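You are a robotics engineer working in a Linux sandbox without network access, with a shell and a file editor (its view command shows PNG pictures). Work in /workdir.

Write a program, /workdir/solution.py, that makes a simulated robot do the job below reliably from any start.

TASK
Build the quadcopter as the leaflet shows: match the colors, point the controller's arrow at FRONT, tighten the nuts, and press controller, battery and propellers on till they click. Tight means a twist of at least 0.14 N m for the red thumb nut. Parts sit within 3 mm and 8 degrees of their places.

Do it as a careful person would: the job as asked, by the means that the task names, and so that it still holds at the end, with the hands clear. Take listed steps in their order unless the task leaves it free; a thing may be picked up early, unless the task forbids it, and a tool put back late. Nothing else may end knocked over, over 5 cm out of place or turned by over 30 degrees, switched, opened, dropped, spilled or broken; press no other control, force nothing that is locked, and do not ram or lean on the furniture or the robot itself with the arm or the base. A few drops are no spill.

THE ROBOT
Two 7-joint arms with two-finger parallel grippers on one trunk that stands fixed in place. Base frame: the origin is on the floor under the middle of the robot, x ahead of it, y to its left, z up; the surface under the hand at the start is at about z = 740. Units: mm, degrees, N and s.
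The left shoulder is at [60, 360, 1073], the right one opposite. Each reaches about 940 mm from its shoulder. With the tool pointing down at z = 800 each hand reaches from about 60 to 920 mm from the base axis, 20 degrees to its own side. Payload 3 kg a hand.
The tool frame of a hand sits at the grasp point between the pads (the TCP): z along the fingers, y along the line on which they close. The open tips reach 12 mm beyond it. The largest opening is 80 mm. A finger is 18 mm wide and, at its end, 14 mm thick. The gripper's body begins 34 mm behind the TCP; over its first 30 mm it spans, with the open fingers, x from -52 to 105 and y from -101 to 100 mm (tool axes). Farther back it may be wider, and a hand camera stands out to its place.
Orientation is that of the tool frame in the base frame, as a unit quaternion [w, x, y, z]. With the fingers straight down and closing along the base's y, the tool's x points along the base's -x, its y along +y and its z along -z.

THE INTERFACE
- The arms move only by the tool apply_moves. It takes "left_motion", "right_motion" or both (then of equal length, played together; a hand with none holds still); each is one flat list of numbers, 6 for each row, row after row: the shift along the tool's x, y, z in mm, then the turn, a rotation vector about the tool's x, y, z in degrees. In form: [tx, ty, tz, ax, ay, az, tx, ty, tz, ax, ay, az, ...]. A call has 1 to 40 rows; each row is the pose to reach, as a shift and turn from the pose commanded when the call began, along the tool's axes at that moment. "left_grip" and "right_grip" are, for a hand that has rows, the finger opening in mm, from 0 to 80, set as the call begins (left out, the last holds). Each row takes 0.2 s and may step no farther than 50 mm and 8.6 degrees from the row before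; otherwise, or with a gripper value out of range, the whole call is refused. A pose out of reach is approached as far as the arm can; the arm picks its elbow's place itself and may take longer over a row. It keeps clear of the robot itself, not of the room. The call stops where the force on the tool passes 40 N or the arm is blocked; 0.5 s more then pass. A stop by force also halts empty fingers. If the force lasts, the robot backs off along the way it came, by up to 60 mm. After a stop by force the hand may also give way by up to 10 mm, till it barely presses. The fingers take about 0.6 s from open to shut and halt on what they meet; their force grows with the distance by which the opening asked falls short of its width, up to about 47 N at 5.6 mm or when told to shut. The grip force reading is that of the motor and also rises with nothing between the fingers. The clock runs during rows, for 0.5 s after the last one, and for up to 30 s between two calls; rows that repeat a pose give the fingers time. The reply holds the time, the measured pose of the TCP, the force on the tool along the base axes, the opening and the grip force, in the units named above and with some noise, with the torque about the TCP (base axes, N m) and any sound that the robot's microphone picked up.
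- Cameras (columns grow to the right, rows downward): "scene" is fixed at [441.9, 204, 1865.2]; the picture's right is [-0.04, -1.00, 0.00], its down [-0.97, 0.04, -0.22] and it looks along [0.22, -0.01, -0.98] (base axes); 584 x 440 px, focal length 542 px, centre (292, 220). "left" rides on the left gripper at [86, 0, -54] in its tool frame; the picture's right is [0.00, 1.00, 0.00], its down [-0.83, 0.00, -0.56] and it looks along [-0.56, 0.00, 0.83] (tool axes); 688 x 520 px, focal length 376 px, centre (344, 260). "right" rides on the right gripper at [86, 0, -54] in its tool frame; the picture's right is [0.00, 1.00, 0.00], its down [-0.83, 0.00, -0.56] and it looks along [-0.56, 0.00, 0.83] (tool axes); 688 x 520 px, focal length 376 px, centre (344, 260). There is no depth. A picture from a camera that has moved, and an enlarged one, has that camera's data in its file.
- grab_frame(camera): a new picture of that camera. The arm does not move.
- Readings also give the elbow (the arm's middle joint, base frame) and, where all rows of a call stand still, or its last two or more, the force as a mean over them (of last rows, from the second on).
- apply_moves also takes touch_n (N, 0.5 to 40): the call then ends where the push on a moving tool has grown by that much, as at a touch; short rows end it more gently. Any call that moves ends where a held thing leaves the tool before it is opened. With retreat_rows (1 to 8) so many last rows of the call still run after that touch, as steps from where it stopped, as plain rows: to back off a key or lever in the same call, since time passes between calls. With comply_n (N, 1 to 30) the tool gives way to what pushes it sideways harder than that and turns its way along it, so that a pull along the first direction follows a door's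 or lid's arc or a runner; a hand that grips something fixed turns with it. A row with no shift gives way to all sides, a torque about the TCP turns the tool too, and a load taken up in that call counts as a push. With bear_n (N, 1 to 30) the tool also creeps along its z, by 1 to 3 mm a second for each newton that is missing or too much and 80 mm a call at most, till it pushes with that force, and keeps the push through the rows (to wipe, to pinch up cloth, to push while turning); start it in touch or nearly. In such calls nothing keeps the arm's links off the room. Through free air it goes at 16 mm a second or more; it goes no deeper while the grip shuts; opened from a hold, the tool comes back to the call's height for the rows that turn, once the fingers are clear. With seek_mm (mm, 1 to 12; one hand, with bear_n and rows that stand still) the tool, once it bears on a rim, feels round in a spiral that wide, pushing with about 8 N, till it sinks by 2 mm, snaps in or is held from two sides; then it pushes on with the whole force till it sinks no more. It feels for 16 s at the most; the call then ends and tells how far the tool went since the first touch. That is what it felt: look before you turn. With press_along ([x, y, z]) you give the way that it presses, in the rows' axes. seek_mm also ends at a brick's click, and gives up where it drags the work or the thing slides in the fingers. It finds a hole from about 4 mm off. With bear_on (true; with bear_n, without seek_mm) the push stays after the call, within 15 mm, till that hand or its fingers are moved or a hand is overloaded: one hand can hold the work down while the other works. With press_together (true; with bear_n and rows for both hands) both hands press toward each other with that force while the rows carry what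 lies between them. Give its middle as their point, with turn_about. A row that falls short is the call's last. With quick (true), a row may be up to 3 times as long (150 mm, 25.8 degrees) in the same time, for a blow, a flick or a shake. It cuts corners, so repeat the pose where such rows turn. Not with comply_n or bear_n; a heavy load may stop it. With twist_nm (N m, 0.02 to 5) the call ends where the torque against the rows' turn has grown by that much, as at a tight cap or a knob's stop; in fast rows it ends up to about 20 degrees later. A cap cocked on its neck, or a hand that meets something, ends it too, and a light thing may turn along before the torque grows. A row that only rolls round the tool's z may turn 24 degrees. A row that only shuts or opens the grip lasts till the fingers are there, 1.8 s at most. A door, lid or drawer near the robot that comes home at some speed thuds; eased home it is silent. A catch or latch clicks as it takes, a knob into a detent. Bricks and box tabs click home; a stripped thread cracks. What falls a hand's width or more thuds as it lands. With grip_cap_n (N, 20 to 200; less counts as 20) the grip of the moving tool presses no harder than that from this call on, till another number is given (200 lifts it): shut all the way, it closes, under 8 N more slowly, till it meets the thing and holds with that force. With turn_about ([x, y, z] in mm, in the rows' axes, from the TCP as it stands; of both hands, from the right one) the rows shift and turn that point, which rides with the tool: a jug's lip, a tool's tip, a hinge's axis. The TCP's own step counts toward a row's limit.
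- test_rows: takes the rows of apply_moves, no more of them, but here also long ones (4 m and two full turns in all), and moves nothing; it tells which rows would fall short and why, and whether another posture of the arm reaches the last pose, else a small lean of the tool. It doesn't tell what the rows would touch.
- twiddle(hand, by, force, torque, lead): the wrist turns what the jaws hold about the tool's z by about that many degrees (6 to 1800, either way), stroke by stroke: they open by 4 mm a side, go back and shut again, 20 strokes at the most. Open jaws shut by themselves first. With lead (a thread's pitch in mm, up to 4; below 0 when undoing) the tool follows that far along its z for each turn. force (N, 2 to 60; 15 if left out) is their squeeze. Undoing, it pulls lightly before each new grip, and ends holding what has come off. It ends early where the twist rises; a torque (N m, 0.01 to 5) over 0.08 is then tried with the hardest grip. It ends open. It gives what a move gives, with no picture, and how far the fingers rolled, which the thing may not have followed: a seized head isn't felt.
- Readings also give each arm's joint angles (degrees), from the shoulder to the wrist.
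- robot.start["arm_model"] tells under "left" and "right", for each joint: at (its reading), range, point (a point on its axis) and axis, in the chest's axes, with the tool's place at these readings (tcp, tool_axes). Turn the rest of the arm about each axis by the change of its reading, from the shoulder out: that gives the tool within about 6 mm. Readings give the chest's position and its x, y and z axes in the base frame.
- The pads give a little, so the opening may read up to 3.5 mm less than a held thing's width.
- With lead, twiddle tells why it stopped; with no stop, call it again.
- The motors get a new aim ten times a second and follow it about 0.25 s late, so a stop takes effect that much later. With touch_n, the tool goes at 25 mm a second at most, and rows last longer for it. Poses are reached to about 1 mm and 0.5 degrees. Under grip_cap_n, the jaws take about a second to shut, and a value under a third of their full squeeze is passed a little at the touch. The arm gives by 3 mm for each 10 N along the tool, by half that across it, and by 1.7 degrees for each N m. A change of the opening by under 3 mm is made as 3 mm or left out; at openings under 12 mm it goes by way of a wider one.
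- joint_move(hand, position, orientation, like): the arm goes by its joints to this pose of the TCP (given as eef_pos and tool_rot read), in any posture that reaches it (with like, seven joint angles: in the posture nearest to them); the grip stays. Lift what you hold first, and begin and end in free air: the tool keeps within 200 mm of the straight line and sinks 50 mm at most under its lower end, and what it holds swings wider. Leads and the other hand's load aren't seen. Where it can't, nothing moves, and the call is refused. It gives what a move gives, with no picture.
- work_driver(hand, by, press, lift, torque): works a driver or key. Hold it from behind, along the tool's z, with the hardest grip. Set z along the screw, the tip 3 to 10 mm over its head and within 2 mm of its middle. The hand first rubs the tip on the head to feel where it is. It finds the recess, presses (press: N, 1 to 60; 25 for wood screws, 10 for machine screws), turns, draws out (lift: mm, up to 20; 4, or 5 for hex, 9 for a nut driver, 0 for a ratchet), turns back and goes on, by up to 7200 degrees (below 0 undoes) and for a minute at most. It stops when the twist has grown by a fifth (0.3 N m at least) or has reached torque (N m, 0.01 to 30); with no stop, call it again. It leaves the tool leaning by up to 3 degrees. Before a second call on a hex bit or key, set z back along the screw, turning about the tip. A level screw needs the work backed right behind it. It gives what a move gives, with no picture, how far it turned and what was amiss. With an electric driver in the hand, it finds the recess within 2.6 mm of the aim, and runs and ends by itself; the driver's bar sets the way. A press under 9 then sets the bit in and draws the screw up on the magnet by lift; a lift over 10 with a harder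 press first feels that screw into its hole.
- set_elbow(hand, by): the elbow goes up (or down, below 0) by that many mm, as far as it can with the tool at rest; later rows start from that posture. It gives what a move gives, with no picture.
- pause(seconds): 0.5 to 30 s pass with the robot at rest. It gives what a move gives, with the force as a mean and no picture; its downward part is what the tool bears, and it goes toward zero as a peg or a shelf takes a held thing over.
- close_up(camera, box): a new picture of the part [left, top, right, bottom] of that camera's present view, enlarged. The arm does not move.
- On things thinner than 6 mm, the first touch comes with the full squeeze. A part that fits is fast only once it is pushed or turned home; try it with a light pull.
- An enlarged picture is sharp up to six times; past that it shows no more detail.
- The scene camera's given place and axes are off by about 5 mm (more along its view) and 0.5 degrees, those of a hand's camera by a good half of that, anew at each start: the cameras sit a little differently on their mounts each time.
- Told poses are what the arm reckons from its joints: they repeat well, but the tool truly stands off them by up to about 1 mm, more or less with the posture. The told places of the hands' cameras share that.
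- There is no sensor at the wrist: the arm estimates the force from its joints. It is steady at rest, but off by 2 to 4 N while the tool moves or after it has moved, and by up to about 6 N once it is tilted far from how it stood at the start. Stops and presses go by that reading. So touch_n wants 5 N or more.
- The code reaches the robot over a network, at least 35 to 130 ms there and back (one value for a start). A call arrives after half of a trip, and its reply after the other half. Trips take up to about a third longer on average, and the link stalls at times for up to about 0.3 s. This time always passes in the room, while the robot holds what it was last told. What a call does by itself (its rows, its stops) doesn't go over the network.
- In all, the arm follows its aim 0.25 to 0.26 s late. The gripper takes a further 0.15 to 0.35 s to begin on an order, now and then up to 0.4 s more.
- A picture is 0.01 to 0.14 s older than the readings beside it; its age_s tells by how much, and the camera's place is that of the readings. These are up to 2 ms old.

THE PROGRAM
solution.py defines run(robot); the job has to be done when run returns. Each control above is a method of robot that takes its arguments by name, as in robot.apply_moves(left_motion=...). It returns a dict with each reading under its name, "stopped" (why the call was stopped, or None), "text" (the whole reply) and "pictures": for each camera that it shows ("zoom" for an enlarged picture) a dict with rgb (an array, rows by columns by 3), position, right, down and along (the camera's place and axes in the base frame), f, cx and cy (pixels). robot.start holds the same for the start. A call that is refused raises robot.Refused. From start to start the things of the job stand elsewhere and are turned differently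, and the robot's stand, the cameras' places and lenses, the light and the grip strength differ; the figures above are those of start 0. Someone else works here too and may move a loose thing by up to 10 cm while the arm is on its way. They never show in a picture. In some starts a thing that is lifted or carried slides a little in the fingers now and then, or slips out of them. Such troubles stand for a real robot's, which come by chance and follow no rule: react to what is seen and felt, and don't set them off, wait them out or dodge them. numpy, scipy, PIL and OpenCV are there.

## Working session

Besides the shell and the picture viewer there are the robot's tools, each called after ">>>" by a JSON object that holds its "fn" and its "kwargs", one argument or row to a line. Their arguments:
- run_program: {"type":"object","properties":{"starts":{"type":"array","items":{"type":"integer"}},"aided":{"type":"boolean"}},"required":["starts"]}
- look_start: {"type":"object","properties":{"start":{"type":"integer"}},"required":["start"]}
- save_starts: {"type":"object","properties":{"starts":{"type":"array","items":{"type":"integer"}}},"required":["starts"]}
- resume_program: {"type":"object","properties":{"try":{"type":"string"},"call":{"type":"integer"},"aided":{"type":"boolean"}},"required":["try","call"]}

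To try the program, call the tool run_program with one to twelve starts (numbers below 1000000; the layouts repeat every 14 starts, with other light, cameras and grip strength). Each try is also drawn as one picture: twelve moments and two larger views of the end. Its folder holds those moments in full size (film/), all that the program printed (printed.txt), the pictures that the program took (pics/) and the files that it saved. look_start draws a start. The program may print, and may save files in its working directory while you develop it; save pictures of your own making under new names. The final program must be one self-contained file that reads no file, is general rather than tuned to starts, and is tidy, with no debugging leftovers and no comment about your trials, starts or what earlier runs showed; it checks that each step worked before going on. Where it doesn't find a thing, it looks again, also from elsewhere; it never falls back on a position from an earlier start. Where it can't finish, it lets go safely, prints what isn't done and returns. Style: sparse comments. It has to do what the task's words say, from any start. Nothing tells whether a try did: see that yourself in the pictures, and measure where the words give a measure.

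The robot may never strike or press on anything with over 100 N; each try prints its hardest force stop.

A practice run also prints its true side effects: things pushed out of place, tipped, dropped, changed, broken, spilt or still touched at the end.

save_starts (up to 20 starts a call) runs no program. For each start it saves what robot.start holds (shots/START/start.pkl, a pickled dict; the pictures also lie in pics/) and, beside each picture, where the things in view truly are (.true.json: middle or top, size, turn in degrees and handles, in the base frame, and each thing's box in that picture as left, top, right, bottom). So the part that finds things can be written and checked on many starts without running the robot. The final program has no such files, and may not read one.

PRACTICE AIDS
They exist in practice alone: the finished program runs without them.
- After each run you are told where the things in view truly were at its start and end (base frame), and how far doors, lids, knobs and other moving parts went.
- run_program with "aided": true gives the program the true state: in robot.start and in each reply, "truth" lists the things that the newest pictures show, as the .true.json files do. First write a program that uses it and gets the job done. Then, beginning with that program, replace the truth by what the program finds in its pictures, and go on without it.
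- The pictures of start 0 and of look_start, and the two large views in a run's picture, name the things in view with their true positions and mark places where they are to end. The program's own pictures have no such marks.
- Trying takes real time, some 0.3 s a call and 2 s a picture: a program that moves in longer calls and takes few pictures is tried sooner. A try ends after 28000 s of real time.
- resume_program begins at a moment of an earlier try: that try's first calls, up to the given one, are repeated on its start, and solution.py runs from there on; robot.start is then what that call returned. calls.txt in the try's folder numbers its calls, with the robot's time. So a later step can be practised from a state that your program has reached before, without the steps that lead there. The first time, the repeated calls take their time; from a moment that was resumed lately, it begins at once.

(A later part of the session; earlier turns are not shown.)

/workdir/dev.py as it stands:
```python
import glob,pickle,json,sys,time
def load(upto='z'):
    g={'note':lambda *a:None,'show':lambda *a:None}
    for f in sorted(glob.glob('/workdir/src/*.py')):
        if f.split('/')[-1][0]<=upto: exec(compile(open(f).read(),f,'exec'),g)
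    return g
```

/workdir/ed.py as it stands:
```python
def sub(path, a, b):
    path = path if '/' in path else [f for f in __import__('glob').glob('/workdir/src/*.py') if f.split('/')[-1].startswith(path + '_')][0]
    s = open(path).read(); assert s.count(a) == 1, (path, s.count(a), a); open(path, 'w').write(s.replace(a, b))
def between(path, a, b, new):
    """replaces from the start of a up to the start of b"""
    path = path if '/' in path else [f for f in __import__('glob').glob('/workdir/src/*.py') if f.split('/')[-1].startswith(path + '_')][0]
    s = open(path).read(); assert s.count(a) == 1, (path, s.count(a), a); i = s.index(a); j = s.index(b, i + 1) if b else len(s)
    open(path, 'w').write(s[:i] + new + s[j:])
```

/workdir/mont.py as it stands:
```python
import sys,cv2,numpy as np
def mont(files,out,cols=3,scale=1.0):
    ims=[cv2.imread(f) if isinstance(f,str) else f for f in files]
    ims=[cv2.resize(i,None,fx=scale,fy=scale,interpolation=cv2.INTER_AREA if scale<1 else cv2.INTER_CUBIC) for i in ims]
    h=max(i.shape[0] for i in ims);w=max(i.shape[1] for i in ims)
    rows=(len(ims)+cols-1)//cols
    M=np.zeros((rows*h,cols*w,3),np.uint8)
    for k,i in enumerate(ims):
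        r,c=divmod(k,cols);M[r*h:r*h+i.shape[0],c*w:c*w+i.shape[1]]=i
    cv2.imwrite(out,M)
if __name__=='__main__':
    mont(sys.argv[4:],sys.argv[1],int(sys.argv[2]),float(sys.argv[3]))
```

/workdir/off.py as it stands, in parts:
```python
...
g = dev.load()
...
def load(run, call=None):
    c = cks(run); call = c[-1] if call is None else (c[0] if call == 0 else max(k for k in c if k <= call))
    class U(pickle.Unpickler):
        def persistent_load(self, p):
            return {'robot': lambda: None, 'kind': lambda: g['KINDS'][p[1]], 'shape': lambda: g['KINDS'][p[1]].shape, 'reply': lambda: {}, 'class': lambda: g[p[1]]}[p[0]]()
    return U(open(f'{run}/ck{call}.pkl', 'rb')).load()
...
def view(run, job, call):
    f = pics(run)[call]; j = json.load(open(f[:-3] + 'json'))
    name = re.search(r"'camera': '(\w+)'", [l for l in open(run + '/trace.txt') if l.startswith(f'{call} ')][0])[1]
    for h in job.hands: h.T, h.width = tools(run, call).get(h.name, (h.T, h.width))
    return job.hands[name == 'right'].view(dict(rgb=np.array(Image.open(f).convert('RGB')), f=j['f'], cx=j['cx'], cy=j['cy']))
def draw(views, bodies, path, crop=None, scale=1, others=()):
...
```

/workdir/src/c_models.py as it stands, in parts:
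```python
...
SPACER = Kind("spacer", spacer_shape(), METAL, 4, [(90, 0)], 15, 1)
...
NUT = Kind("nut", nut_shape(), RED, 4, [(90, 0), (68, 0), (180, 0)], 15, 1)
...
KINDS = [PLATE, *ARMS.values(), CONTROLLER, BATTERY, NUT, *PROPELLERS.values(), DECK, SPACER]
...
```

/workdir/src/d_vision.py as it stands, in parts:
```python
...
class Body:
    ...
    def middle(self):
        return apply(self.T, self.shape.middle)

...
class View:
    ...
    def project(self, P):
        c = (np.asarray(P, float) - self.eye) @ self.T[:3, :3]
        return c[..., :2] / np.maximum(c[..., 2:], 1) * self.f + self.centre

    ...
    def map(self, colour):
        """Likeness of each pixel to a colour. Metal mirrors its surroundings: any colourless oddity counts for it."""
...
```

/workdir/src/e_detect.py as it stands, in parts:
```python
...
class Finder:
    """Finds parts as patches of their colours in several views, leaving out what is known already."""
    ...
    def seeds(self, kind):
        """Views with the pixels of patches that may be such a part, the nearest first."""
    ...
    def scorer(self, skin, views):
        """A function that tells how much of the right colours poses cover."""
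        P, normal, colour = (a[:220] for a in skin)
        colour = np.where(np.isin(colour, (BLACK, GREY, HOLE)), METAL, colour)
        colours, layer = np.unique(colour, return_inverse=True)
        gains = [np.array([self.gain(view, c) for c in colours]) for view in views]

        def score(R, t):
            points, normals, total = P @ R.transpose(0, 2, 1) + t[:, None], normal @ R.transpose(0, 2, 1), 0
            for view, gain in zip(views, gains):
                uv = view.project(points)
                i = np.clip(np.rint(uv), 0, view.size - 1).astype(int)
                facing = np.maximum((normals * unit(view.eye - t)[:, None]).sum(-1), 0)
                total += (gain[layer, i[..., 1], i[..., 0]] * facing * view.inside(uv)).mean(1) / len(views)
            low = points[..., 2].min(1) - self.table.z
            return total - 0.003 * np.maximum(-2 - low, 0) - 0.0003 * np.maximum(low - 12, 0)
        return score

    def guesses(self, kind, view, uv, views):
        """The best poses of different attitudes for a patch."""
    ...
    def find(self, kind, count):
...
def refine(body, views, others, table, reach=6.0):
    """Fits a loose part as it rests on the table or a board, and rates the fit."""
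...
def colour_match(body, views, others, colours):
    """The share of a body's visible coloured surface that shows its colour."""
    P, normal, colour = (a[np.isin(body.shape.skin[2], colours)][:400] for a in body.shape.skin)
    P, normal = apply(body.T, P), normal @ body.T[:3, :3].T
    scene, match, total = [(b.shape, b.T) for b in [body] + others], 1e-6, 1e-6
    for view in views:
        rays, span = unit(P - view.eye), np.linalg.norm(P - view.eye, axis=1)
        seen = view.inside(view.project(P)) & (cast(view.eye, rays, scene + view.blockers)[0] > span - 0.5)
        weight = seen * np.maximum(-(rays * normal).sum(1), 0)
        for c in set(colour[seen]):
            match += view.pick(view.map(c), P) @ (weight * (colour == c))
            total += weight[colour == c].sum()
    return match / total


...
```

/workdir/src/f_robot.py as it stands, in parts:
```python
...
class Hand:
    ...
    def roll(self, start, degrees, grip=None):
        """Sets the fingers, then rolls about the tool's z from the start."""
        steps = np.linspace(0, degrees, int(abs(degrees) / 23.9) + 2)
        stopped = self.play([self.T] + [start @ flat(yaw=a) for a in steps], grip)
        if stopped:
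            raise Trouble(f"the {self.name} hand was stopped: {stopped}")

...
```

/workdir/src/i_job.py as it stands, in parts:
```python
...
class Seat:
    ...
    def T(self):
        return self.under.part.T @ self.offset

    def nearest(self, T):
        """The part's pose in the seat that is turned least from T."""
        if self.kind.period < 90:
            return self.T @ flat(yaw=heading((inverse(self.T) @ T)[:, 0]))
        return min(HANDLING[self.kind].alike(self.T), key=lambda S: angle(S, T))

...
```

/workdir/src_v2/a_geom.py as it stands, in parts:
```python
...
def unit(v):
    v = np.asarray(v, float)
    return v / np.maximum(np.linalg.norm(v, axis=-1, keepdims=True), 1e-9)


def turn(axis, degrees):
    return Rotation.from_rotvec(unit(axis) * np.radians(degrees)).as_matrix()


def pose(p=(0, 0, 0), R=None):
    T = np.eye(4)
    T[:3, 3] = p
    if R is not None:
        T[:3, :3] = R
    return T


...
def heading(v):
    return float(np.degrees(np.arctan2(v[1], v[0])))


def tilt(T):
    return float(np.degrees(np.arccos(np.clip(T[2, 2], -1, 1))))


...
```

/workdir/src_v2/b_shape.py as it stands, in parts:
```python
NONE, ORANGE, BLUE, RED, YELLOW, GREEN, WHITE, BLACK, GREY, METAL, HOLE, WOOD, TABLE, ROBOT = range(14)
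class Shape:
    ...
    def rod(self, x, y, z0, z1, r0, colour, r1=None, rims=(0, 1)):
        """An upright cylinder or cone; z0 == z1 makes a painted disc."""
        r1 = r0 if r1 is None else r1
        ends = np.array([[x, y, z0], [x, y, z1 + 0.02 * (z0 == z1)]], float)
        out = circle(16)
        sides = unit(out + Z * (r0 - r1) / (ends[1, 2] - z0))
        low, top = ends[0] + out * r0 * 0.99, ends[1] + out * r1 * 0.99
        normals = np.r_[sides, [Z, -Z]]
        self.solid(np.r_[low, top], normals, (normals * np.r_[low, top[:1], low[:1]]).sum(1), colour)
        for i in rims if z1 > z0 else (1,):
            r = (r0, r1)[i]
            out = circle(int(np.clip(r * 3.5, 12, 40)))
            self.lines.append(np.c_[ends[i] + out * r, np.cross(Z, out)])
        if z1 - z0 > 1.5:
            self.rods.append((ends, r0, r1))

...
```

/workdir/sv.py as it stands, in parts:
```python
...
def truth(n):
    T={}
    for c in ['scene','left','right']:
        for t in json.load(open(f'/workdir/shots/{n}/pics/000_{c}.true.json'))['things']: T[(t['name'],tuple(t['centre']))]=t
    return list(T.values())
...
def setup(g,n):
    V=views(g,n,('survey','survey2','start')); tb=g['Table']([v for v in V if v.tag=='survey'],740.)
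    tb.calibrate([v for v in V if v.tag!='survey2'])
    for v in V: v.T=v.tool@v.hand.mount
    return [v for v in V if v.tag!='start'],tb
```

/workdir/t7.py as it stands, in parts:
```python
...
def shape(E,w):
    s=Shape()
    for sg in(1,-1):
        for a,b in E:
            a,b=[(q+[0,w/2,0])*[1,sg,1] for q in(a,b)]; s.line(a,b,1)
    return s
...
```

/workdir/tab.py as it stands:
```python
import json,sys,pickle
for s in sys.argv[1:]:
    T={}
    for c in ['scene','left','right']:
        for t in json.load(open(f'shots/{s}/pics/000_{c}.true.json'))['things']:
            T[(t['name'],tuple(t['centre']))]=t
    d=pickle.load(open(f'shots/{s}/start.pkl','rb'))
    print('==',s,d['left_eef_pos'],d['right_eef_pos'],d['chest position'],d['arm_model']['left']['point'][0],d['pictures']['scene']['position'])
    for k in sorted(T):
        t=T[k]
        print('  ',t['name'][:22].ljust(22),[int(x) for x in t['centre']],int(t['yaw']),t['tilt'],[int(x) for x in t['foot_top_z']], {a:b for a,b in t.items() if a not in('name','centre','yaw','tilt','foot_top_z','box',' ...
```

```bash
cd /workdir && grep -n "survey\|examine\|plan\|TROUBLE" runs/025_start29/dev.txt | head -24 | cut -c1-200; ls runs/025_start29 | head -20; python3 - <<'E'
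import off, numpy as np
job = off.load('runs/025_start29', 0)
for b in job.loose: print(b.kind.name, b.middle.round(), round(off.g['tilt'](b.T)), round(b.quality,2))
E
python3 tab.py 2>/dev/null | head -5
```

```text
3:[30 31s 133 c32] survey [('orange a', 0.61, 8)] []
4:[40 82s 166 c35] examine plate [660.  19. 772.] [(array([660.,  19., 773.]), 0.86, 0)]
11:[65 116s 196 c38] examine plate [641.   0. 773.] [(array([640.,   0., 773.]), 0.89, 0)]
13:[72 128s 205 c40] examine orange arm [750. 406. 775.] [(array([751., 406., 775.]), 0.69, 8)]
15:[73 130s 214 c48] plan blue arm left 0.2 True [767. 313. 777.] 0 17.8 tilts 0 0
30:[113 186s 265 c49] plan blue arm left 0.5 True [767. 256. 777.] 0 17.8 tilts 7 7
41:[143 229s 305 c50] plan orange arm left 0.2 True [751. 406. 775.] 8 17.8 tilts 8 0
46:[154 242s 316 c51] TROUBLE the orange arm slipped out of the fingers
66:[214 340s 404 c70] examine spacer [696. 150. 755.] []
71:[224 356s 417 c72] examine spacer [659. 249. 755.] []
75:[233 371s 427 c73] examine spacer [667. 423. 755.] []
76:[233 371s 428 c73] survey [('orange a', 0.74, 97)] ['spacer']
77:[234 374s 436 c81] plan orange arm left 3.9 False [731. 152. 763.] 19 27.6 tilts 4 8
92:[270 429s 481 c83] examine orange arm [ 694. -123.  759.] [(array([ 693., -123.,  759.]), 0.68, 15)]
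93:[271 431s 482 c83] plan orange arm right 0.3 True [ 693. -123.  759.] 15 17.8 tilts 15 0
106:[301 468s 525 c90] plan orange arm left 12.1 False [639. 317. 761.] 97 7.8 tilts 20 20
113:[329 515s 566 c92] examine orange arm [607. 495. 754.] [(array([606., 496., 753.]), 0.67, 97)]
114:[330 518s 573 c97] plan orange arm left 7.0 False [606. 496. 753.] 97 27.6 tilts 29 68
127:[363 574s 618 c99] examine orange arm [607. 494. 759.] [(array([607., 495., 759.]), 0.72, 14)]
128:[364 577s 619 c100] plan orange arm left 0.3 True [607. 495. 759.] 14 17.8 tilts 14 0
146:[401 623s 661 c102] plan controller left 0.1 True [645. 193. 754.] 0 39.4 tilts 0 0
160:[434 669s 706 c106] plan spacer left 0.8 True [687. 236. 757.] 0 12.9 tilts 0 0
185:[477 717s 754 c110] plan spacer left 1.0 True [611. 298. 757.] 0 12.9 tilts 0 0
196:[504 751s 788 c113] plan spacer left 1.1 True [607. 355. 757.] 0 12.9 tilts 0 0
calls.txt
ck113.pkl
ck143.pkl
ck159.pkl
ck234.pkl
ck261.pkl
ck271.pkl
ck301.pkl
ck31.pkl
ck323.pkl
ck330.pkl
ck356.pkl
ck364.pkl
ck401.pkl
ck41.pkl
ck434.pkl
ck477.pkl
ck504.pkl
ck531.pkl
ck536.pkl
blue arm [767. 313. 777.] 0 0.78
blue arm [767. 256. 777.] 0 0.75
orange arm [731. 152. 763.] 19 0.66
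orange arm [750. 406. 775.] 8 0.61
controller [645. 193. 753.] 0 0.86
battery [ 654. -345.  759.] 0 0.96
nut [ 678. -452.  758.] 0 0.77
nut [ 679. -402.  757.] 0 0.78
nut [ 625. -451.  758.] 0 0.73
nut [ 626. -401.  758.] 0 0.76
blue propeller [ 786. -258.  756.] 0 0.9
blue propeller [ 783. -431.  756.] 0 0.92
orange propeller [ 785. -316.  756.] 0 0.78
orange propeller [ 784. -373.  756.] 0 0.82
deck [ 627. -246.  753.] 0 0.85
spacer [669. 268. 757.] 0 0.96
spacer [687. 236. 757.] 0 0.92
spacer [612. 300. 757.] 0 0.92
spacer [607. 354. 757.] 0 0.85
```

```bash
cd /workdir && ls runs/025_start29/s0[12]*.jpg | tr '\n' ' '; python3 mont.py v/a.png 1 0.8 runs/025_start29/s0224_exam.jpg runs/025_start29/s0635_exam.jpg; sed -n 41,50p runs/025_start29/dev.txt | cut -c1-200; sed -n 143,160p runs/025_start29/trace.txt | cut -c1-220
```

```text
runs/025_start29/s0104_reg.jpg runs/025_start29/s0112_reg.jpg runs/025_start29/s0119_pick.jpg runs/025_start29/s0124_holds.jpg runs/025_start29/s0130_reg.jpg runs/025_start29/s0134_reg.jpg runs/025_start29/s0142_reg.jpg runs/025_start29/s0147_pick.jpg runs/025_start29/s0152_holds.jpg runs/025_start29/s0198_reg.jpg runs/025_start29/s0214_exam.jpg runs/025_start29/s0224_exam.jpg runs/025_start29/s0233_exam.jpg runs/025_start29/s0233_survey.jpg runs/025_start29/s0247_pick.jpg runs/025_start29/s0252_holds.jpg runs/025_start29/s0256_holds.jpg runs/025_start29/s0270_exam.jpg runs/025_start29/s0276_pick.jpg runs/025_start29/s0281_holds.jpg runs/025_start29/s0288_reg.jpg runs/025_start29/s0292_reg.jpg [143 229s 305 c50] plan orange arm left 0.2 True [751. 406. 775.] 8 17.8 tilts 8 0
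[147 232s 308 c51]   pick orange arm 0.69 [-0.9 -0.1 -0.5  0.2  0.8 -0.3]
[150 239s 311 c51]   grip 17.1 17.8 [-0.   0.5  0.1 -0.3  0.2 -0. ]
[152 240s 313 c51]   holds 0.71 [ 0.9 -0.2  0.3 -0.  -0.8 -0.3]
[154 242s 316 c51]    said ['heard: thud', 'stopped in row 7 (left hand): the held thing left the tool; the commanded pose is now the measured one']
[154 242s 316 c51] TROUBLE the orange arm slipped out of the fingers
[171 267s 332 c51]    test left (row 16: joint 7 at its end ; short by 3.0 mm and 75.0 degrees; another posture of the arm reaches the last pose)
[172 267s 333 c51]    test left (row 16: joint 7 at its end ; short by 2.0 mm and 77.0 degrees; another posture of the arm reaches the last pose)
[173 267s 334 c51]    test left (row 19: joint 7 at its end ; short by 2.0 mm and 90.0 degrees; another posture of the arm reaches the last pose)
[176 275s 339 c51]    said ['left hand out of reach, approached as far as the arm can: row 1']
143 228.8 pause {'seconds': 0.5}
144 228.8 test_rows {'left_motion': '13rows'}
145 232.4 apply_moves {'left_motion': '14rows', 'left_grip': 80.0} -> [750.6, 403.8, 832.4] yaw 26.7 lean [-0.5  7.5] w 80.1 F [-0.2, 0.3, 0.7] q [10, 48, -17, 84, 15, 59, 15] 
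146 232.4 test_rows {'left_motion': '1rows'}
147 232.4 grab_frame {'camera': 'left'}
148 234.4 apply_moves {'left_motion': '3rows', 'left_grip': 27.8} -> [751.6, 403.0, 822.1] yaw 26.1 lean [-0.8  8.2] w 27.3 F [0.3, 0.5, 2.4] q [9, 49, -17, 82, 15, 59, 14] 
149 237.6 apply_moves {'left_motion': '13rows', 'touch_n': 7.0} -> [750.1, 406.3, 777.1] yaw 26.2 lean [-0.5  8.6] w 27.3 F [0.3, 0.1, 1.7] q [8, 54, -16, 81, 16, 56, 14] 
150 238.6 apply_moves {'left_motion': '1rows', 'left_grip': 0.0} -> [750.1, 406.4, 777.0] yaw 26.2 lean [-0.5  8.6] w 17.1 F [0.4, 0.2, 1.8] q [8, 54, -16, 81, 16, 56, 14] 
151 240.0 apply_moves {'left_motion': '4rows'} -> [750.7, 405.4, 798.6] yaw 26.2 lean [-0.5  8.6] w 17.1 F [0.5, 1.1, 0.3] q [9, 52, -16, 82, 15, 58, 14] 
152 240.0 grab_frame {'camera': 'left'}
153 240.0 test_rows {'left_motion': '18rows'}
154 242.4 apply_moves {'left_motion': '19rows'} -> [736.6, 296.8, 870.5] yaw 9.5 lean [0.  6.7] w 0.0 F [0.3, 1.7, 1.0] q [16, 40, -13, 89, 10, 58, 9] stopped in row 7 (left hand): the held thing left the tool; the comma
155 243.5 pause {'seconds': 0.5}
156 244.5 apply_moves {'left_motion': '1rows', 'left_grip': 11.0} -> [736.6, 296.9, 870.5] yaw 9.5 lean [0.  6.7] w 11.1 F [0.5, 1.5, 1.0] q [16, 40, -13, 89, 10, 58, 9] 
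157 246.1 apply_moves {'left_motion': '5rows'} -> [736.4, 296.1, 926.1] yaw 9.5 lean [0.  6.7] w 11.1 F [0.7, 0.8, -0.9] q [16, 36, -13, 88, 9, 64, 10] 
158 247.2 pause {'seconds': 0.5}
159 248.2 pause {'seconds': 0.5}
160 248.2 test_rows {'right_motion': '23rows'}
```

View /workdir/v/a.png

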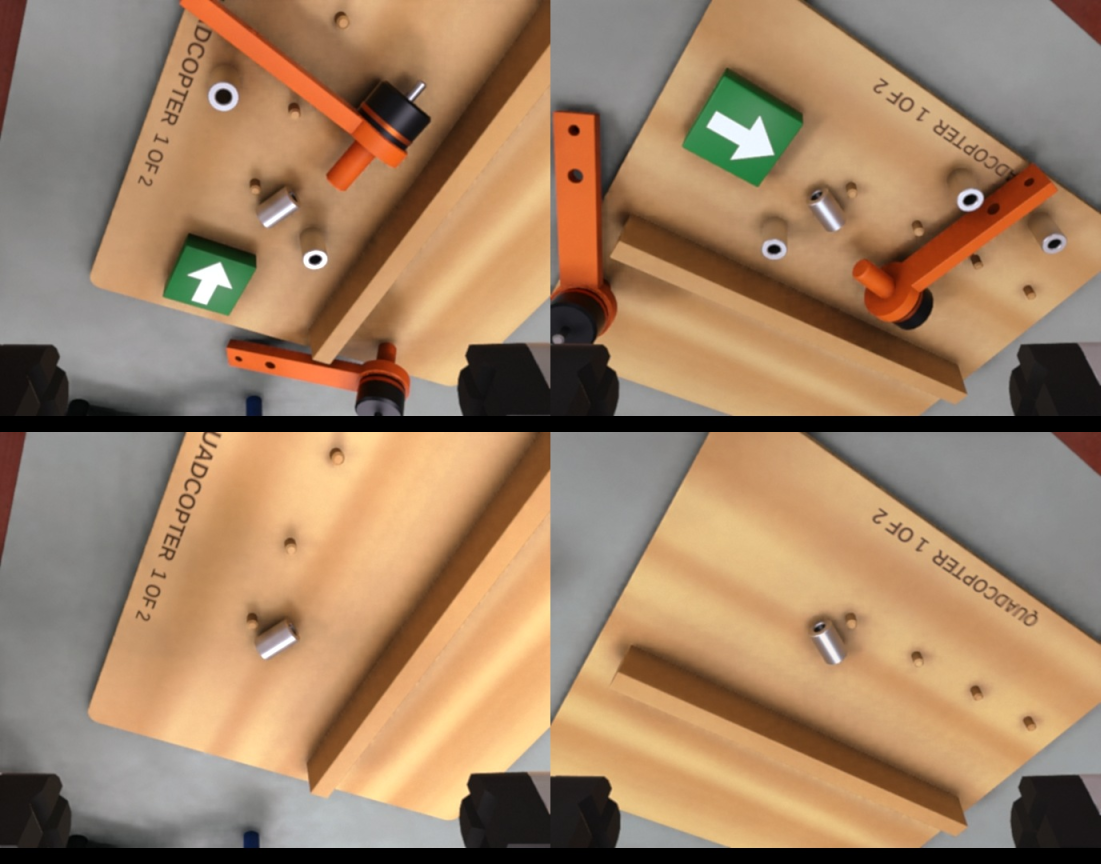

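```bash
cd /workdir && grep -n "close_up\|grab" runs/025_start29/trace.txt | awk -F: '$1>610 && $1<640' | cut -c1-120; cat > t25.py <<'E'
import off, numpy as np, sys
g = off.g; globals().update({k: v for k, v in g.items() if not k.startswith('__')})
run = 'runs/025_start29'
job = off.load(run, 600)
g['note'] = lambda *a: print(*a)
calls = [int(a) for a in sys.argv[1:]]
views = [off.view(run, job, c) for c in calls]
job.loose = [b for b in job.loose if b.kind is not SPACER]
F = Finder(views, job.table, job.frame + job.loose)
print([(P.round(), len(uv)) for v, uv, P in F.seeds(SPACER)])
print([(b.middle, b.quality) for b in F.find(SPACER, 1)])
import cv2
cv2.imwrite('v/a.png', np.hstack([v.map(METAL) * 255 for v in views]))
E
python3 t25.py 630 635
```

```text
612:612 905.0 grab_frame {'camera': 'left'}
613:613 905.0 close_up {'camera': 'left', 'box': [156, 91, 543, 383]}
616:616 908.2 grab_frame {'camera': 'left'}
617:617 908.2 close_up {'camera': 'left', 'box': [155, 92, 541, 384]}
620:620 916.3 grab_frame {'camera': 'right'}
621:621 916.3 close_up {'camera': 'right', 'box': [146, 89, 533, 382]}
624:624 919.3 grab_frame {'camera': 'right'}
625:625 919.3 close_up {'camera': 'right', 'box': [145, 91, 531, 383]}
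628:628 922.2 grab_frame {'camera': 'right'}
629:629 922.2 close_up {'camera': 'right', 'box': [145, 91, 532, 383]}
632:632 943.2 close_up {'camera': 'left', 'box': [141, 109, 544, 413]}
635:635 948.2 close_up {'camera': 'left', 'box': [142, 108, 543, 411]}Traceback (most recent call last):
  File "/workdir/t25.py", line 7, in <module>
    views = [off.view(run, job, c) for c in calls]
             ~~~~~~~~^^^^^^^^^^^^^
  File "/workdir/off.py", line 51, in view
    f = pics(run)[call]; j = json.load(open(f[:-3] + 'json'))
        ~~~~~~~~~^^^^^^
KeyError: 630
```

```bash
cd /workdir && python3 t25.py 632 635
```

```text
[(array([661., 252., 755.]), 1220), (array([661., 249., 755.]), 1230), (array([660., 149., 755.]), 2412), (array([652., 123., 755.]), 180), (array([844., 241., 755.]), 858)]
    spacer [657. 257. 757.] [(0, 0.3), (95, 0.18), (93, 0.26), (94, 0.27), (0, 0.3)]
    spacer [673. 253. 755.] [(0, 0.25), (94, 0.2), (95, 0.32), (89, 0.31), (92, 0.26), (94, 0.2), (95, 0.32)]
    spacer [658. 146. 754.] [(92, 0.31), (90, 0.24), (0, 0.16), (91, 0.29), (91, 0.29), (90, 0.15), (92, 0.31)]
    spacer [657. 146. 754.] [(93, 0.26), (0, 0.2), (91, 0.3), (91, 0.3)]
    spacer [857. 223. 746.] [(91, 0.37), (90, 0.16), (90, 0.11), (90, 0.15), (91, 0.08), (91, 0.37)]
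[][ WARN:0@1.910] global loadsave.cpp:1063 imwrite_ Unsupported depth image for selected encoder is fallbacked to CV_8U.
```

```bash
cd /workdir && cat >> t25.py <<'E'
v, uv, P = F.seeds(SPACER)[0]
bodies = [Body(SPACER.shape, T, SPACER) for T in F.guesses(SPACER, v, uv, views)]
for b in bodies: print(b.middle, tilt(b.T), heading(b.T[:3, 2]))
off.draw(views, bodies, 'v/b.png', 70, 4)
for b in bodies: refine(b, views, [], job.table); print(b.middle, tilt(b.T), heading(b.T[:3, 2]), b.quality)
off.draw(views, bodies, 'v/c.png', 70, 4)
print(views[0].T, views[1].T)
E
python3 t25.py 632 635 2>&1 | tail -18; python3 mont.py v/d.png 1 0.8 v/a.png v/b.png v/c.png; sed -n 630,635p runs/025_start29/trace.txt | cut -c1-200
```

```text
    spacer [657. 146. 754.] [(93, 0.26), (0, 0.2), (91, 0.3), (91, 0.3)]
    spacer [857. 223. 746.] [(91, 0.37), (90, 0.16), (90, 0.11), (90, 0.15), (91, 0.08), (91, 0.37)]
[]
[663.27 251.24 748.99] 8.537736462515939e-07 0.0
[673.36 252.06 755.03] 94.23434382434603 -9.131830885796791
[672.95 250.88 754.03] 94.92460914064645 -13.06169105132139
[672.85 245.85 752.  ] 94.02854147357307 -23.005758405863617
[657.55 255.65 757.46] 0.00027389239545642984 37.67638163140648 0.22350559829718764
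[673.56 253.67 754.88] 94.21324473440879 -12.36802711782392 0.28925892811431614
[675.46 249.46 754.94] 94.96759959021003 -18.96539811658631 0.19835520554690494
[673.73 246.26 754.8 ] 93.90085551843381 -25.88021794795177 0.22110586184951453
[[  0.9    0.33   0.28 587.88]
 [  0.43  -0.76  -0.49 378.37]
 [  0.05   0.56  -0.83 968.91]
 [  0.     0.     0.     1.  ]] [[ -0.57   0.7    0.43 546.67]
 [  0.82   0.45   0.36 156.88]
 [  0.06   0.56  -0.83 969.74]
 [  0.     0.     0.     1.  ]]
630 922.2 test_rows {'left_motion': '24rows'}
631 943.2 apply_moves {'left_motion': '25rows', 'left_grip': 80.0} -> [623.8, 303.5, 913.6] yaw -64.8 lean [ 1.6 -2.4] w 80.1 F [-0.1, 0.5, 0.2] q [20, 15, -14, 125, 3, 38, -60] 
632 943.2 close_up {'camera': 'left', 'box': [141, 109, 544, 413]}
633 943.2 test_rows {'left_motion': '20rows'}
634 948.2 apply_moves {'left_motion': '21rows', 'left_grip': 80.0} -> [614.4, 205.0, 914.5] yaw 34.9 lean [2.2 2. ] w 80.1 F [1.4, 2.5, -0.2] q [38, 19, -22, 119, 8, 46, 46] 
635 948.2 close_up {'camera': 'left', 'box': [142, 108, 543, 411]}
```

View /workdir/v/d.png

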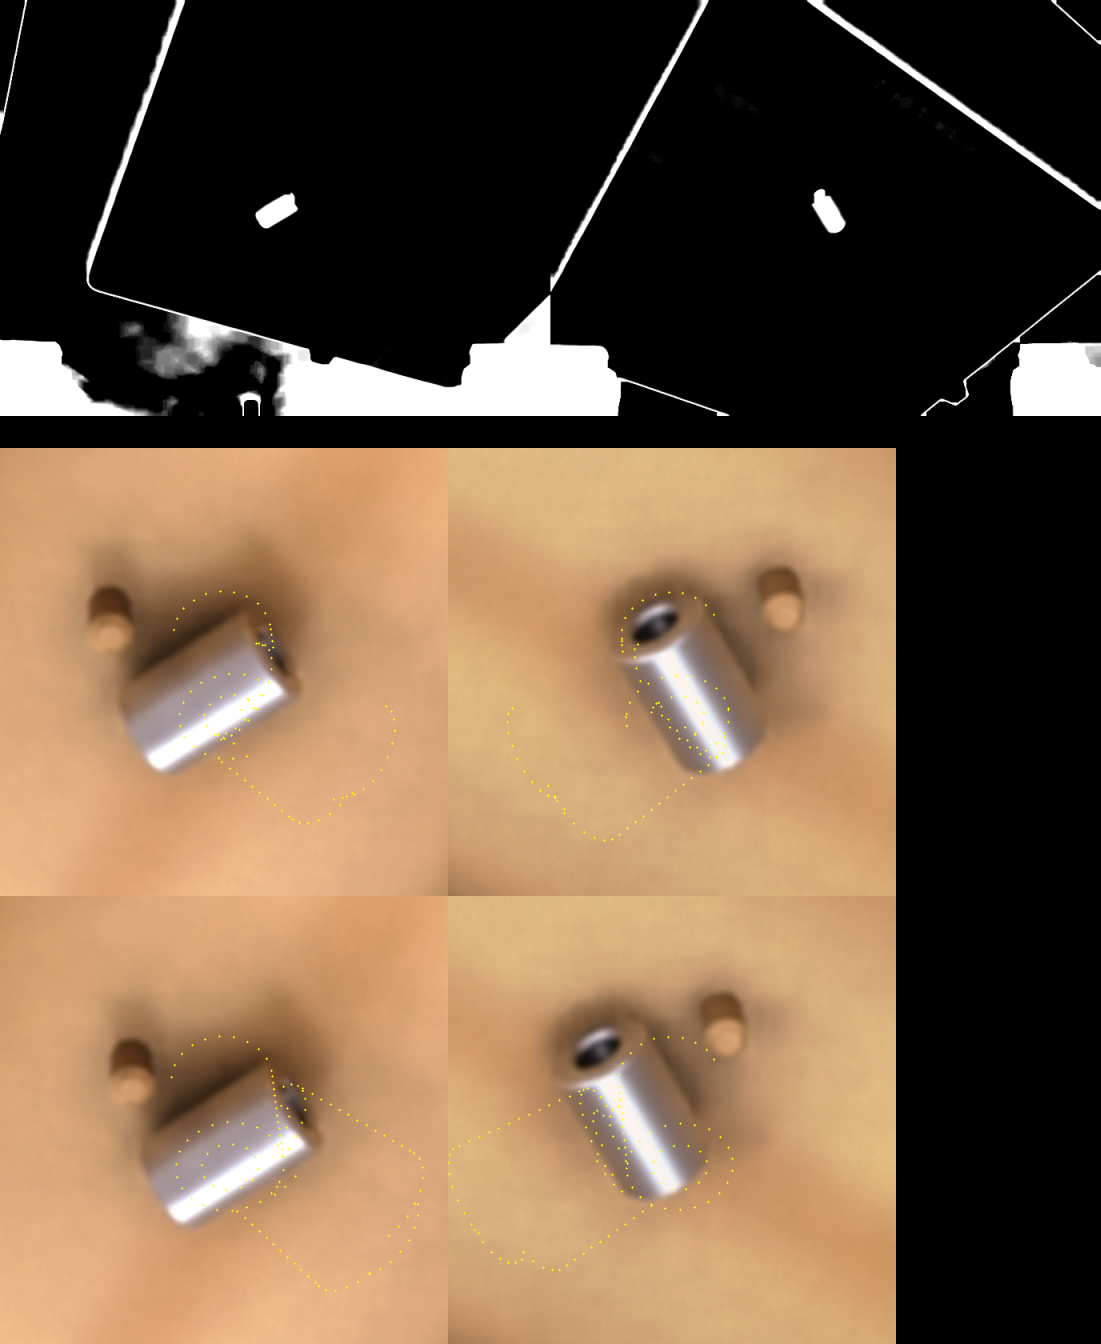

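```bash
cd /workdir && cat >> t25.py <<'E'
score = F.scorer(SPACER.shape.skin, views)
for a in range(0, 180, 20):
    R = turn(Z, a) @ turn(Y, 90); t = np.array([660, 251, 754.5]) - R @ [0, 0, 10]
    print(a, score(R[None], t[None]), end=' ')
b = bodies[1]; print(score(b.T[None, :3, :3], b.T[None, :3, 3]))
P, n, c = SPACER.shape.skin; print(len(P), P[:220].mean(0), P[:220].std(0), P.mean(0), np.bincount(c))
R = turn(Z, 55) @ turn(Y, 90); b = Body(SPACER.shape, pose(np.array([660, 251, 754.5]) - R @ [0, 0, 10], R), SPACER)
print(refine(b, views, [], job.table), b.middle, colour_match(b, views, [], [METAL])); off.draw(views, [b], 'v/c.png', 70, 4)
E
python3 t25.py 632 635 2>&1 | tail -3
```

```text
0 [-0.05] 20 [-0.04] 40 [0.01] 60 [0.06] 80 [0.04] 100 [-0.01] 120 [-0.03] 140 [-0.05] 160 [-0.06] [0.11]
107 [-0.2 -0.5  7.1] [2.94 2.81 9.06] [-0.2 -0.5  7.1] [ 0  0  0  0  0  0  0  0  0 70 37]
0.4412460975879002 [660.48 251.25 754.15] 0.5746528334574142
```

```bash
cd /workdir && for d in runs/02[015]_start*; do echo -n "$d carries $(grep -c '] plan' $d/dev.txt): "; grep "TROUBLE" $d/dev.txt | grep -v "does not reach\|was found" | sed 's/.*TROUBLE //' | cut -c1-46 | tr '\n' ';'; echo; done; cat t13.py; cat sv.py
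```

```text
runs/020_start14 carries 7: the fingers met something on their way to the ;
runs/020_start15 carries 5: 
runs/020_start16 carries 5: 
runs/020_start17 carries 5: the left hand was stopped: stopped in row 4 (l;
runs/020_start18 carries 7: 
runs/020_start20 carries 8: the left hand was stopped: stopped in row 6 (l;
runs/020_start21 carries 8: the fingers met something on their way to the ;
runs/020_start22 carries 6: 
runs/020_start24 carries 7: the right hand was stopped: stopped in row 4 (;
runs/020_start25 carries 12: the left hand was stopped: stopped in row 4 (l;the fingers met something on their way to the ;the orange arm is not where it was;the fingers met something on their way to the ;
runs/020_start26 carries 8: the fingers met something on their way to the ;the right hand fell short;apply_moves was refused: row 1 steps farther t;the right hand fell short;apply_moves was refused: row 1 steps farther t;the right hand fell short;the right hand fell short;
runs/020_start27 carries 3: 
runs/021_start28 carries 16: the right hand was stopped: it fell short;
runs/021_start29 carries 15: the nut has shifted in the fingers;
runs/021_start32 carries 21: joint_move was refused: it found no way there;;the left hand was stopped: it fell short;the left hand was stopped: stopped in row 10 (;the nut is not where it was;
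runs/021_start33 carries 14: the left hand was stopped: it fell short;the blue arm is not seated;the blue arm is not seated;the frame is not where it was;the frame is not where it was;the frame is not where it was;the frame is not where it was;the frame is not where it was;
runs/021_start34 carries 18: joint_move was refused: it found no way there;;
runs/021_start38 carries 21: the left hand was stopped: stopped in row 4 (l;joint_move was refused: it found no way there;;the orange arm is not in the fingers as it sho;the orange arm is not in the fingers as it sho;
runs/025_start29 carries 12: the orange arm slipped out of the fingers;
runs/025_start33 carries 14: 
runs/025_start42 carries 18: the nut does not go in;the nut does not go in;
runs/025_start45 carries 22: the blue arm is not where it was;the nut slipped out of the fingers;
runs/025_start49 carries 17: the nut slipped out of the fingers;
runs/025_start50 carries 17: the deck slipped out of the fingers;
runs/025_start51 carries 8: the blue arm is not where it was;
runs/025_start53 carries 18: the spacer is not in the fingers as it should ;
import dev,sv,time,sys,pickle
g=dev.load();globals().update(g)
from mont import mont
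g['DEBUG']=int(sys.argv[1])
def draw(v,bodies):
    im=sv.bgr(v.rgb*0.9)
    for b in bodies:
        c=Contour(b,v,bodies,1)
        for u in c.uv if c.count else []: im[int(round(u[1])),int(round(u[0]))]=(255,0,255)
    return im
a=[]
for n in map(int,sys.argv[2:]):
    t0=time.time();V,tb=sv.setup(g,n); F=Finder(V,tb,[]); T=sv.truth(n); out=[]
    for k in KINDS:
        f=F.find(k,k.count)
        s=''
        for b in f:
            t=min(T,key=lambda t:np.linalg.norm(t['centre']-b.middle)); e=np.linalg.norm(t['centre']-b.middle)
            s+=f" {b.quality:.2f}/"+(f"{e:.0f}/{tilt(b.T)-t['tilt']:.0f}" if e<15 else f"?{tilt(b.T):.0f}")
        out.append(k.name[:8]+s+(' MISSING' if len(f)<k.count else ''))
    print(n,round(time.time()-t0),' | '.join(out),flush=True)
    a+=[draw(V[i],F.known+tb.boards) for i in (2,8)]
mont(a,'v/a.png',2,1.3)
import pickle,glob,json,cv2,numpy as np
def log(n): return pickle.load(open(glob.glob(f'/workdir/runs/00[78]_start{n}/log.pkl')[0],'rb'))
def truth(n):
    T={}
    for c in ['scene','left','right']:
        for t in json.load(open(f'/workdir/shots/{n}/pics/000_{c}.true.json'))['things']: T[(t['name'],tuple(t['centre']))]=t
    return list(T.values())
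def bgr(p): return np.ascontiguousarray(np.clip(p,0,255).astype(np.uint8)[...,::-1])
def views(g,n,tags=('survey',),verbose=False):
    L=log(n); out=[]
    for h in('left','right'):
        mk=lambda l,T,t: g['View'](l['pic'],T,t,[(g['gripper_shape'](l['width']),l['T']),(g['gripper_shape'](l['otherw']),l['otherT'])])
        M=[l for l in L if l['hand']==h]
        tint=g['find_tint']([mk(l,np.eye(4),1) for l in M if l['tag']=='survey'])
        mount,q=g['find_mount']([mk(l,np.eye(4),tint) for l in M if l['tag']=='fingers'],80.)
        if verbose: print(n,h,tint.round(2),g['untwist'](g['inverse'](g['NOMINAL_MOUNT'])@mount).round(2),round(q,2))
        H=type('H',(),{})(); H.mount=mount
        for l in M:
            if l['tag'] in tags:
                v=mk(l,l['T']@mount,tint); v.hand,v.tool,v.tag=H,l['T'],l['tag']; out.append(v)
    return out

def setup(g,n):
    V=views(g,n,('survey','survey2','start')); tb=g['Table']([v for v in V if v.tag=='survey'],740.)
    tb.calibrate([v for v in V if v.tag!='survey2'])
    for v in V: v.T=v.tool@v.hand.mount
    return [v for v in V if v.tag!='start'],tb
```

```bash
cd /workdir && cp -r src src_v3 && (python3 t13.py 0 0 1 2 3 4 5 6 > o1.txt 2>&1 & python3 t13.py 0 7 8 9 10 11 12 13 > o2.txt 2>&1; wait); cat o1.txt o2.txt | cut -c1-420 | sed 's/\/[0-3]\/-\?[0-2] / /g; s/ | /|/g; s/0\././g'
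```

```text
0 63 plate .91|blue arm .76 .78|orange a .80 .74|controll .94/?0|battery .91/?0|nut .75 .85 .76 .68/?0|blue pro .90/?0 .94|orange p .95 .92|deck .92|spacer .94 .89 .83 .99/1/0
1 53 plate .91|blue arm .83 .78|orange a .66 .71|controll .88/?0|battery .94/?0|nut .71 .75 .73/?0 .73|blue pro .87 .92/?0|orange p .81 .82|deck .88|spacer .95 .96 .89 .98/1/0
2 63 plate .86|blue arm .76 .75|orange a .71 .77|controll .88/?0|battery .98/?0|nut .75 .77 .81/?0 .75|blue pro .91/?0 .91|orange p .92 .88|deck .91|spacer 1.00 .93 1.00 .94/1/0
3 70 plate .87|blue arm .79 .74|orange a .65 .58|controll .89/?0|battery .96/?0|nut .81 .84 .90 .90/?0|blue pro .88/?0 .88|orange p .71 .74|deck .92|spacer .93 .94 .95 .95/1/0
4 56 plate .87|blue arm .80 .79|orange a .67 .68|controll .89/?0|battery .97/?0|nut .86 .89 .86 .90/?0|blue pro .86/?0 .85|orange p .76 .74|deck .93|spacer .96 .95 .94 .91/2/0
5 76 plate .87|blue arm .79 .68|orange a .66 .52|controll .82/?0|battery .93/?0|nut .74 .71 .77/?0 .74|blue pro .85 .88/?0|orange p .70 .72|deck .90|spacer .96 .95 .93 .90/1/0
6 71 plate .81|blue arm .76 .66|orange a .70 .55|controll .77/?0|battery .96/?0|nut .78 .79 .82/?0 .78|blue pro .89 .86/?0|orange p .75 .73|deck .86|spacer .91 .90 .83/12/0 .95/1/0
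7 70 plate .87|blue arm .75 .73|orange a .69 .71|controll .83/?0|battery .93/?0|nut .79 .84 .79/?0 .83|blue pro .79/?0 .76|orange p .78 .60|deck .91|spacer .94 .92 .92 .75/1/0
8 71 plate .81|blue arm .76 .69|orange a .67 .60|controll .83/?0|battery 1.01/?0|nut .73 .78/?0 .82 .82|blue pro .91 .86/?0|orange p .80 .83|deck .84|spacer .93 .97 .99 .95/1/0
9 89 plate .86|blue arm .80 .75|orange a .68 .72/4/-1|controll .79/?0|battery .97/?0|nut .87 .75 .85/?0 .85|blue pro .91 .64/?88|orange p .77 .81|deck .97|spacer 1.00 .92 .88 .62/?92
10 74 plate .88|blue arm .78 .74|orange a .72 .65|controll .91/?0|battery .88/?0|nut .81 .77/?0 .80 .79|blue pro .89 .89/?0|orange p .71 .69|deck .90|spacer .98 .90 .92 .96/1/0
11 88 plate .85|blue arm .75 .70|orange a .76/1/6 .57|controll .88/?0|battery .94/?0|nut .87 .87 .85 .86/?0|blue pro .88 .60/?88|orange p .81 .77|deck .91|spacer .95 .93 .89 .84/1/0
12 69 plate .91|blue arm .80 .77|orange a .55/4/-13 MISSING|controll .79/?0|battery .88/?0|nut .86 .86 .86 .88/?0|blue pro .92/?0 .90|orange p .79 .83|deck .90|spacer .89 .95 .89 .90/0/0
13 37 plate .83|blue arm .84 .76|orange a .81 .61|controll .85/?0|battery .95/?0|nut .87 .89 .78 .94/?0|blue pro .93/?0 .92|orange p .88 .87|deck .94|spacer .98 .95 .97 .96/1/0
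```

```bash
cd /workdir && python3 - <<'E'
from ed import *
sub('b', '''        low, top = ends[0] + out * r0 * 0.99, ends[1] + out * r1 * 0.99
''', '''        corners = 1.009 * unit(out + np.roll(out, 1, 0))
        low, top = ends[0] + corners * r0, ends[1] + corners * r1
''')
sub('e', '''        P, normal, colour = (a[:220] for a in skin)
        colour =''', '''        P, normal, colour = (a[:220] for a in skin)
        matt = colour != METAL
        colour =''')
sub('e', '''                facing = np.maximum((normals * unit(view.eye - t)[:, None]).sum(-1), 0)
''', '''                facing = np.maximum((normals * unit(view.eye - t)[:, None]).sum(-1), 0) * (matt | (normals[..., 2] > 0.6))
''')
sub('e', '''        weight = seen * np.maximum(-(rays * normal).sum(1), 0)
''', '''        weight = seen * np.maximum(-(rays * normal).sum(1), 0) * ((colour != METAL) | (normal[:, 2] > 0.6))
''')
E
python3 t25.py 632 635 2>&1 | head -4;  (python3 t13.py 0 0 1 2 3 4 5 6 > o1.txt 2>&1 & python3 t13.py 0 7 8 9 10 11 12 13 > o2.txt 2>&1; wait); cat o1.txt o2.txt | cut -c1-420 | sed 's/\/[0-3]\/-\?[0-2] / /g; s/ | /|/g; s/0\././g; s/\/?0//g'
```

```text
[ WARN:0@2.542] global loadsave.cpp:1063 imwrite_ Unsupported depth image for selected encoder is fallbacked to CV_8U.
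[(array([661., 252., 755.]), 1220), (array([661., 249., 755.]), 1230), (array([660., 149., 755.]), 2412), (array([652., 123., 755.]), 180), (array([844., 241., 755.]), 858)]
    spacer [660. 251. 754.] [(90, 0.49), (88, 0.59), (90, 0.46), (0, 0.27), (88, 0.31), (89, 0.31), (88, 0.59)]
    spacer [661. 251. 754.] [(90, 0.61), (89, 0.63), (91, 0.61), (91, 0.44), (90, 0.35), (89, 0.63)]
0 78 plate .90|blue arm .76 .78|orange a .80 .53/1/136|controll .94|battery .92|nut .69 .76 .70 .46/?68|blue pro .90 .94|orange p .96 .93|deck .92|spacer 1.00 .91 .81 1.01/1/0
1 104 plate .91|blue arm .82 .77|orange a .65 .59/3/156|controll .88|battery .94|nut MISSING|blue pro .88 .91|orange p .84 .85|deck .88|spacer .95 .98 .96 1.00/1/0
2 73 plate .86|blue arm .76 .70|orange a .71 .77|controll .88|battery .98|nut .70 .70 .71 .71|blue pro .91 .92|orange p .93 .90|deck .91|spacer .99 .94 .97 .96/1/0
3 71 plate .87|blue arm .70 MISSING|orange a .70 .45/7/-9|controll .89|battery .96|nut .74 .78 .79 .47/1/90|blue pro .88 .89|orange p .74 .78|deck .92|spacer .92 .97 .92 .96/1/0
4 68 plate .87|blue arm .79 .79|orange a .68 .67|controll .89|battery .97|nut .79 .81 .77 .43/?93|blue pro .86 .84|orange p .79 .80|deck .93|spacer .95 .98 .89 .92/2/0
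5 105 plate .86|blue arm .72 .78|orange a .66 .53|controll .82|battery .93|nut .66 MISSING|blue pro .86 .88|orange p .72 .75|deck .90|spacer .93 .95 .95 .93/1/0
6 63 plate .81|blue arm .76 .66|orange a .71 .56|controll .77|battery .96|nut .70 .73 .71 .71|blue pro .89 .86|orange p .77 .77|deck .86|spacer .86 .84 .79 .98/1/0
7 92 plate .87|blue arm .74 .70|orange a .73 .71|controll .83|battery .93|nut .72 .79 .71 .73|blue pro .77 .77|orange p .64 .76|deck .91|spacer .90 .92 .94 .72/1/0
8 89 plate .81|blue arm .71 .68|orange a .66 .60|controll .83|battery 1.01|nut .73 .71 .43/1/90 .42/?92|blue pro .91 .87|orange p .85 .86|deck .84|spacer .95 .97 1.01 .95/1/0
9 69 plate .86|blue arm .73 .78|orange a .69/4/0 .76|controll .79|battery .97|nut .80 .78 .69 .78|blue pro .64/?88 .91|orange p .79 .84|deck .97|spacer 1.00 .94 .89 .73/5/-2
10 76 plate .88|blue arm .71 .73|orange a .73 .66|controll .91|battery .88|nut .70 .74 .74 MISSING|blue pro .90 .90|orange p .73 .72|deck .90|spacer .99 .93 .93 .99/1/0
11 84 plate .85|blue arm .75 .43/3/145|orange a .75/1/6 .57|controll .88|battery .94|nut .80 .80 .76 .77|blue pro .88 .62/?89|orange p .79 .85|deck .91|spacer .90 .93 .93 .85/1/0
12 71 plate .91|blue arm .80 .76|orange a .85 .78|controll .82|battery .88|nut .80 .78 .77 .77|blue pro .93 .91|orange p .81 .85|deck .90|spacer .84 .94 .90 .91/0/0
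13 79 plate .83|blue arm .83 .75|orange a .80 .64|controll .85|battery .95|nut .81 .81 .84 .85|blue pro .93 .93|orange p .90 .88|deck .94|spacer .96 .99 .96 .98/1/0
```

```bash
cd /workdir && cat > t26.py <<'E'
import dev,sv,time,sys,pickle,off
g=dev.load();globals().update(g)
g['note']=lambda *a: print(*a)
n=int(sys.argv[1]); kind=eval(sys.argv[2])
V,tb=sv.setup(g,n); F=Finder(V,tb,[]); T=sv.truth(n)
print([(t['name'],t['centre'],t['tilt']) for t in T if kind.name.split()[-1] in t['name']])
for k in KINDS[:KINDS.index(kind)] if len(sys.argv)>3 else []: F.find(k,k.count)
f=F.find(kind,kind.count)
P=f[0].middle if f else F.seeds(kind)[0][2]
vs=nearest(V,P)
ims=[]
for v in vs:
    x,y=np.clip(v.project(P),60,v.size-60).astype(int)
    ims.append(np.vstack([sv.bgr(v.rgb[y-60:y+60,x-60:x+60]*.9),np.dstack([(v.map(kind.colour)[y-60:y+60,x-60:x+60]*255).astype(np.uint8)]*3)]))
    if kind is NUT: print(v.rgb[y:y+16:2,x].round())
cv2.imwrite('v/a.png',cv2.resize(np.hstack(ims),None,fx=3,fy=3))
E
python3 t26.py 1 NUT | head -12 | cut -c1-200; python3 t26.py 0 'ARMS[ORANGE]' | cut -c1-250; python3 t26.py 1 NUT > /dev/null
```

```text
[('red thumb nut', [680.0, -403.0, 758.0], 0), ('red thumb nut', [679.0, -453.0, 758.0], 0), ('red thumb nut', [626.0, -402.0, 758.0], 0)]
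    nut [ 678. -453.  757.] [(91, 0.31), (91, 0.26), (88, 0.33), (89, 0.2), (92, 0.26), (91, 0.28), (93, 0.32), (0, 0.61), (0, 0.61)]
    nut [ 679. -403.  758.] [(92, 0.31), (91, 0.31), (92, 0.3), (92, 0.31), (93, 0.26), (91, 0.31), (91, 0.31), (69, 0.18), (90, 0.36)]
    nut [ 624. -452.  758.] [(89, 0.34), (91, 0.32), (90, 0.21), (92, 0.27), (91, 0.25), (90, 0.32), (92, 0.26), (91, 0.23), (89, 0.34)]
    nut [ 680. -405.  758.] [(91, 0.36), (90, 0.32), (90, 0.3), (89, 0.36), (89, 0.29), (91, 0.27), (90, 0.32), (91, 0.29), (89, 0.36)]
    nut [ 625. -402.  759.] [(91, 0.41), (91, 0.26), (91, 0.42), (91, 0.34), (90, 0.32), (89, 0.33), (93, 0.36), (93, 0.28), (91, 0.42)]
    nut [ 625. -401.  758.] [(90, 0.41), (92, 0.33), (71, 0.36), (70, 0.35), (91, 0.27), (94, 0.32), (92, 0.31), (92, 0.29), (90, 0.41)]
    nut [ 678. -455.  758.] [(93, 0.26), (91, 0.31), (89, 0.19), (89, 0.25), (92, 0.3), (92, 0.26), (90, 0.27), (92, 0.25), (90, 0.32)]
    nut [ 624. -451.  759.] [(90, 0.38), (88, 0.29), (91, 0.38), (90, 0.23), (89, 0.16), (89, 0.31), (92, 0.23), (91, 0.17), (91, 0.38)]
[[ 17.   0.   0.]
 [ 11.   0.   0.]
 [ 35.   9.   3.]
[('orange motor arm', [667.0, 586.0, 763.0], 9), ('blue motor arm', [768.0, 464.0, 777.0], 0), ('orange motor arm', [825.0, 306.0, 758.0], 97), ('blue motor arm', [768.0, 406.0, 777.0], 0)]
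    orange arm [ 750. -214.  753.] [(157, 0.01), (116, 0.05), (167, 0.02), (127, 0.05), (127, 0.1), (114, 0.04), (127, 0.05), (127, 0.1)]
    orange arm [ 771. -152.  754.] [(94, 0.06), (96, 0.05), (159, 0.04), (154, 0.04), (107, 0.07), (116, 0.07), (121, 0.11), (112, 0.07), (121, 0.11)]
    orange arm [675.  79. 755.] [(110, 0.1), (98, 0.19), (118, 0.15), (133, 0.13), (105, 0.12), (112, 0.14), (98, 0.19)]
    orange arm [684.  76. 758.] [(114, 0.11), (107, 0.14), (114, 0.14), (111, 0.13), (152, 0.13), (77, 0.11), (114, 0.14)]
    orange arm [824. 307. 758.] [(97, 0.8), (153, 0.12), (97, 0.8), (166, 0.09), (122, 0.26), (97, 0.8)]
    orange arm [667. 586. 763.] [(171, 0.27), (165, 0.2), (140, 0.27), (145, 0.54), (122, 0.21), (152, 0.25), (0, 0.51), (145, 0.54)]
    orange arm [ 767. -211.  754.] [(119, 0.05), (110, 0.04), (115, 0.07), (159, 0.02), (156, 0.02), (115, 0.07)]
    orange arm [686.  83. 765.] [(111, 0.11), (132, 0.14), (154, 0.17), (115, 0.08), (119, 0.09), (148, 0.15), (113, 0.16), (110, 0.11), (154, 0.17)]
    orange arm [667. 586. 763.] [(171, 0.27), (175, 0.27), (145, 0.53), (40, 0.25), (131, 0.25), (117, 0.24), (151, 0.24), (145, 0.53)]
    orange arm [ 698. -147.  749.] [(102, 0.06), (102, 0.06)]
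```

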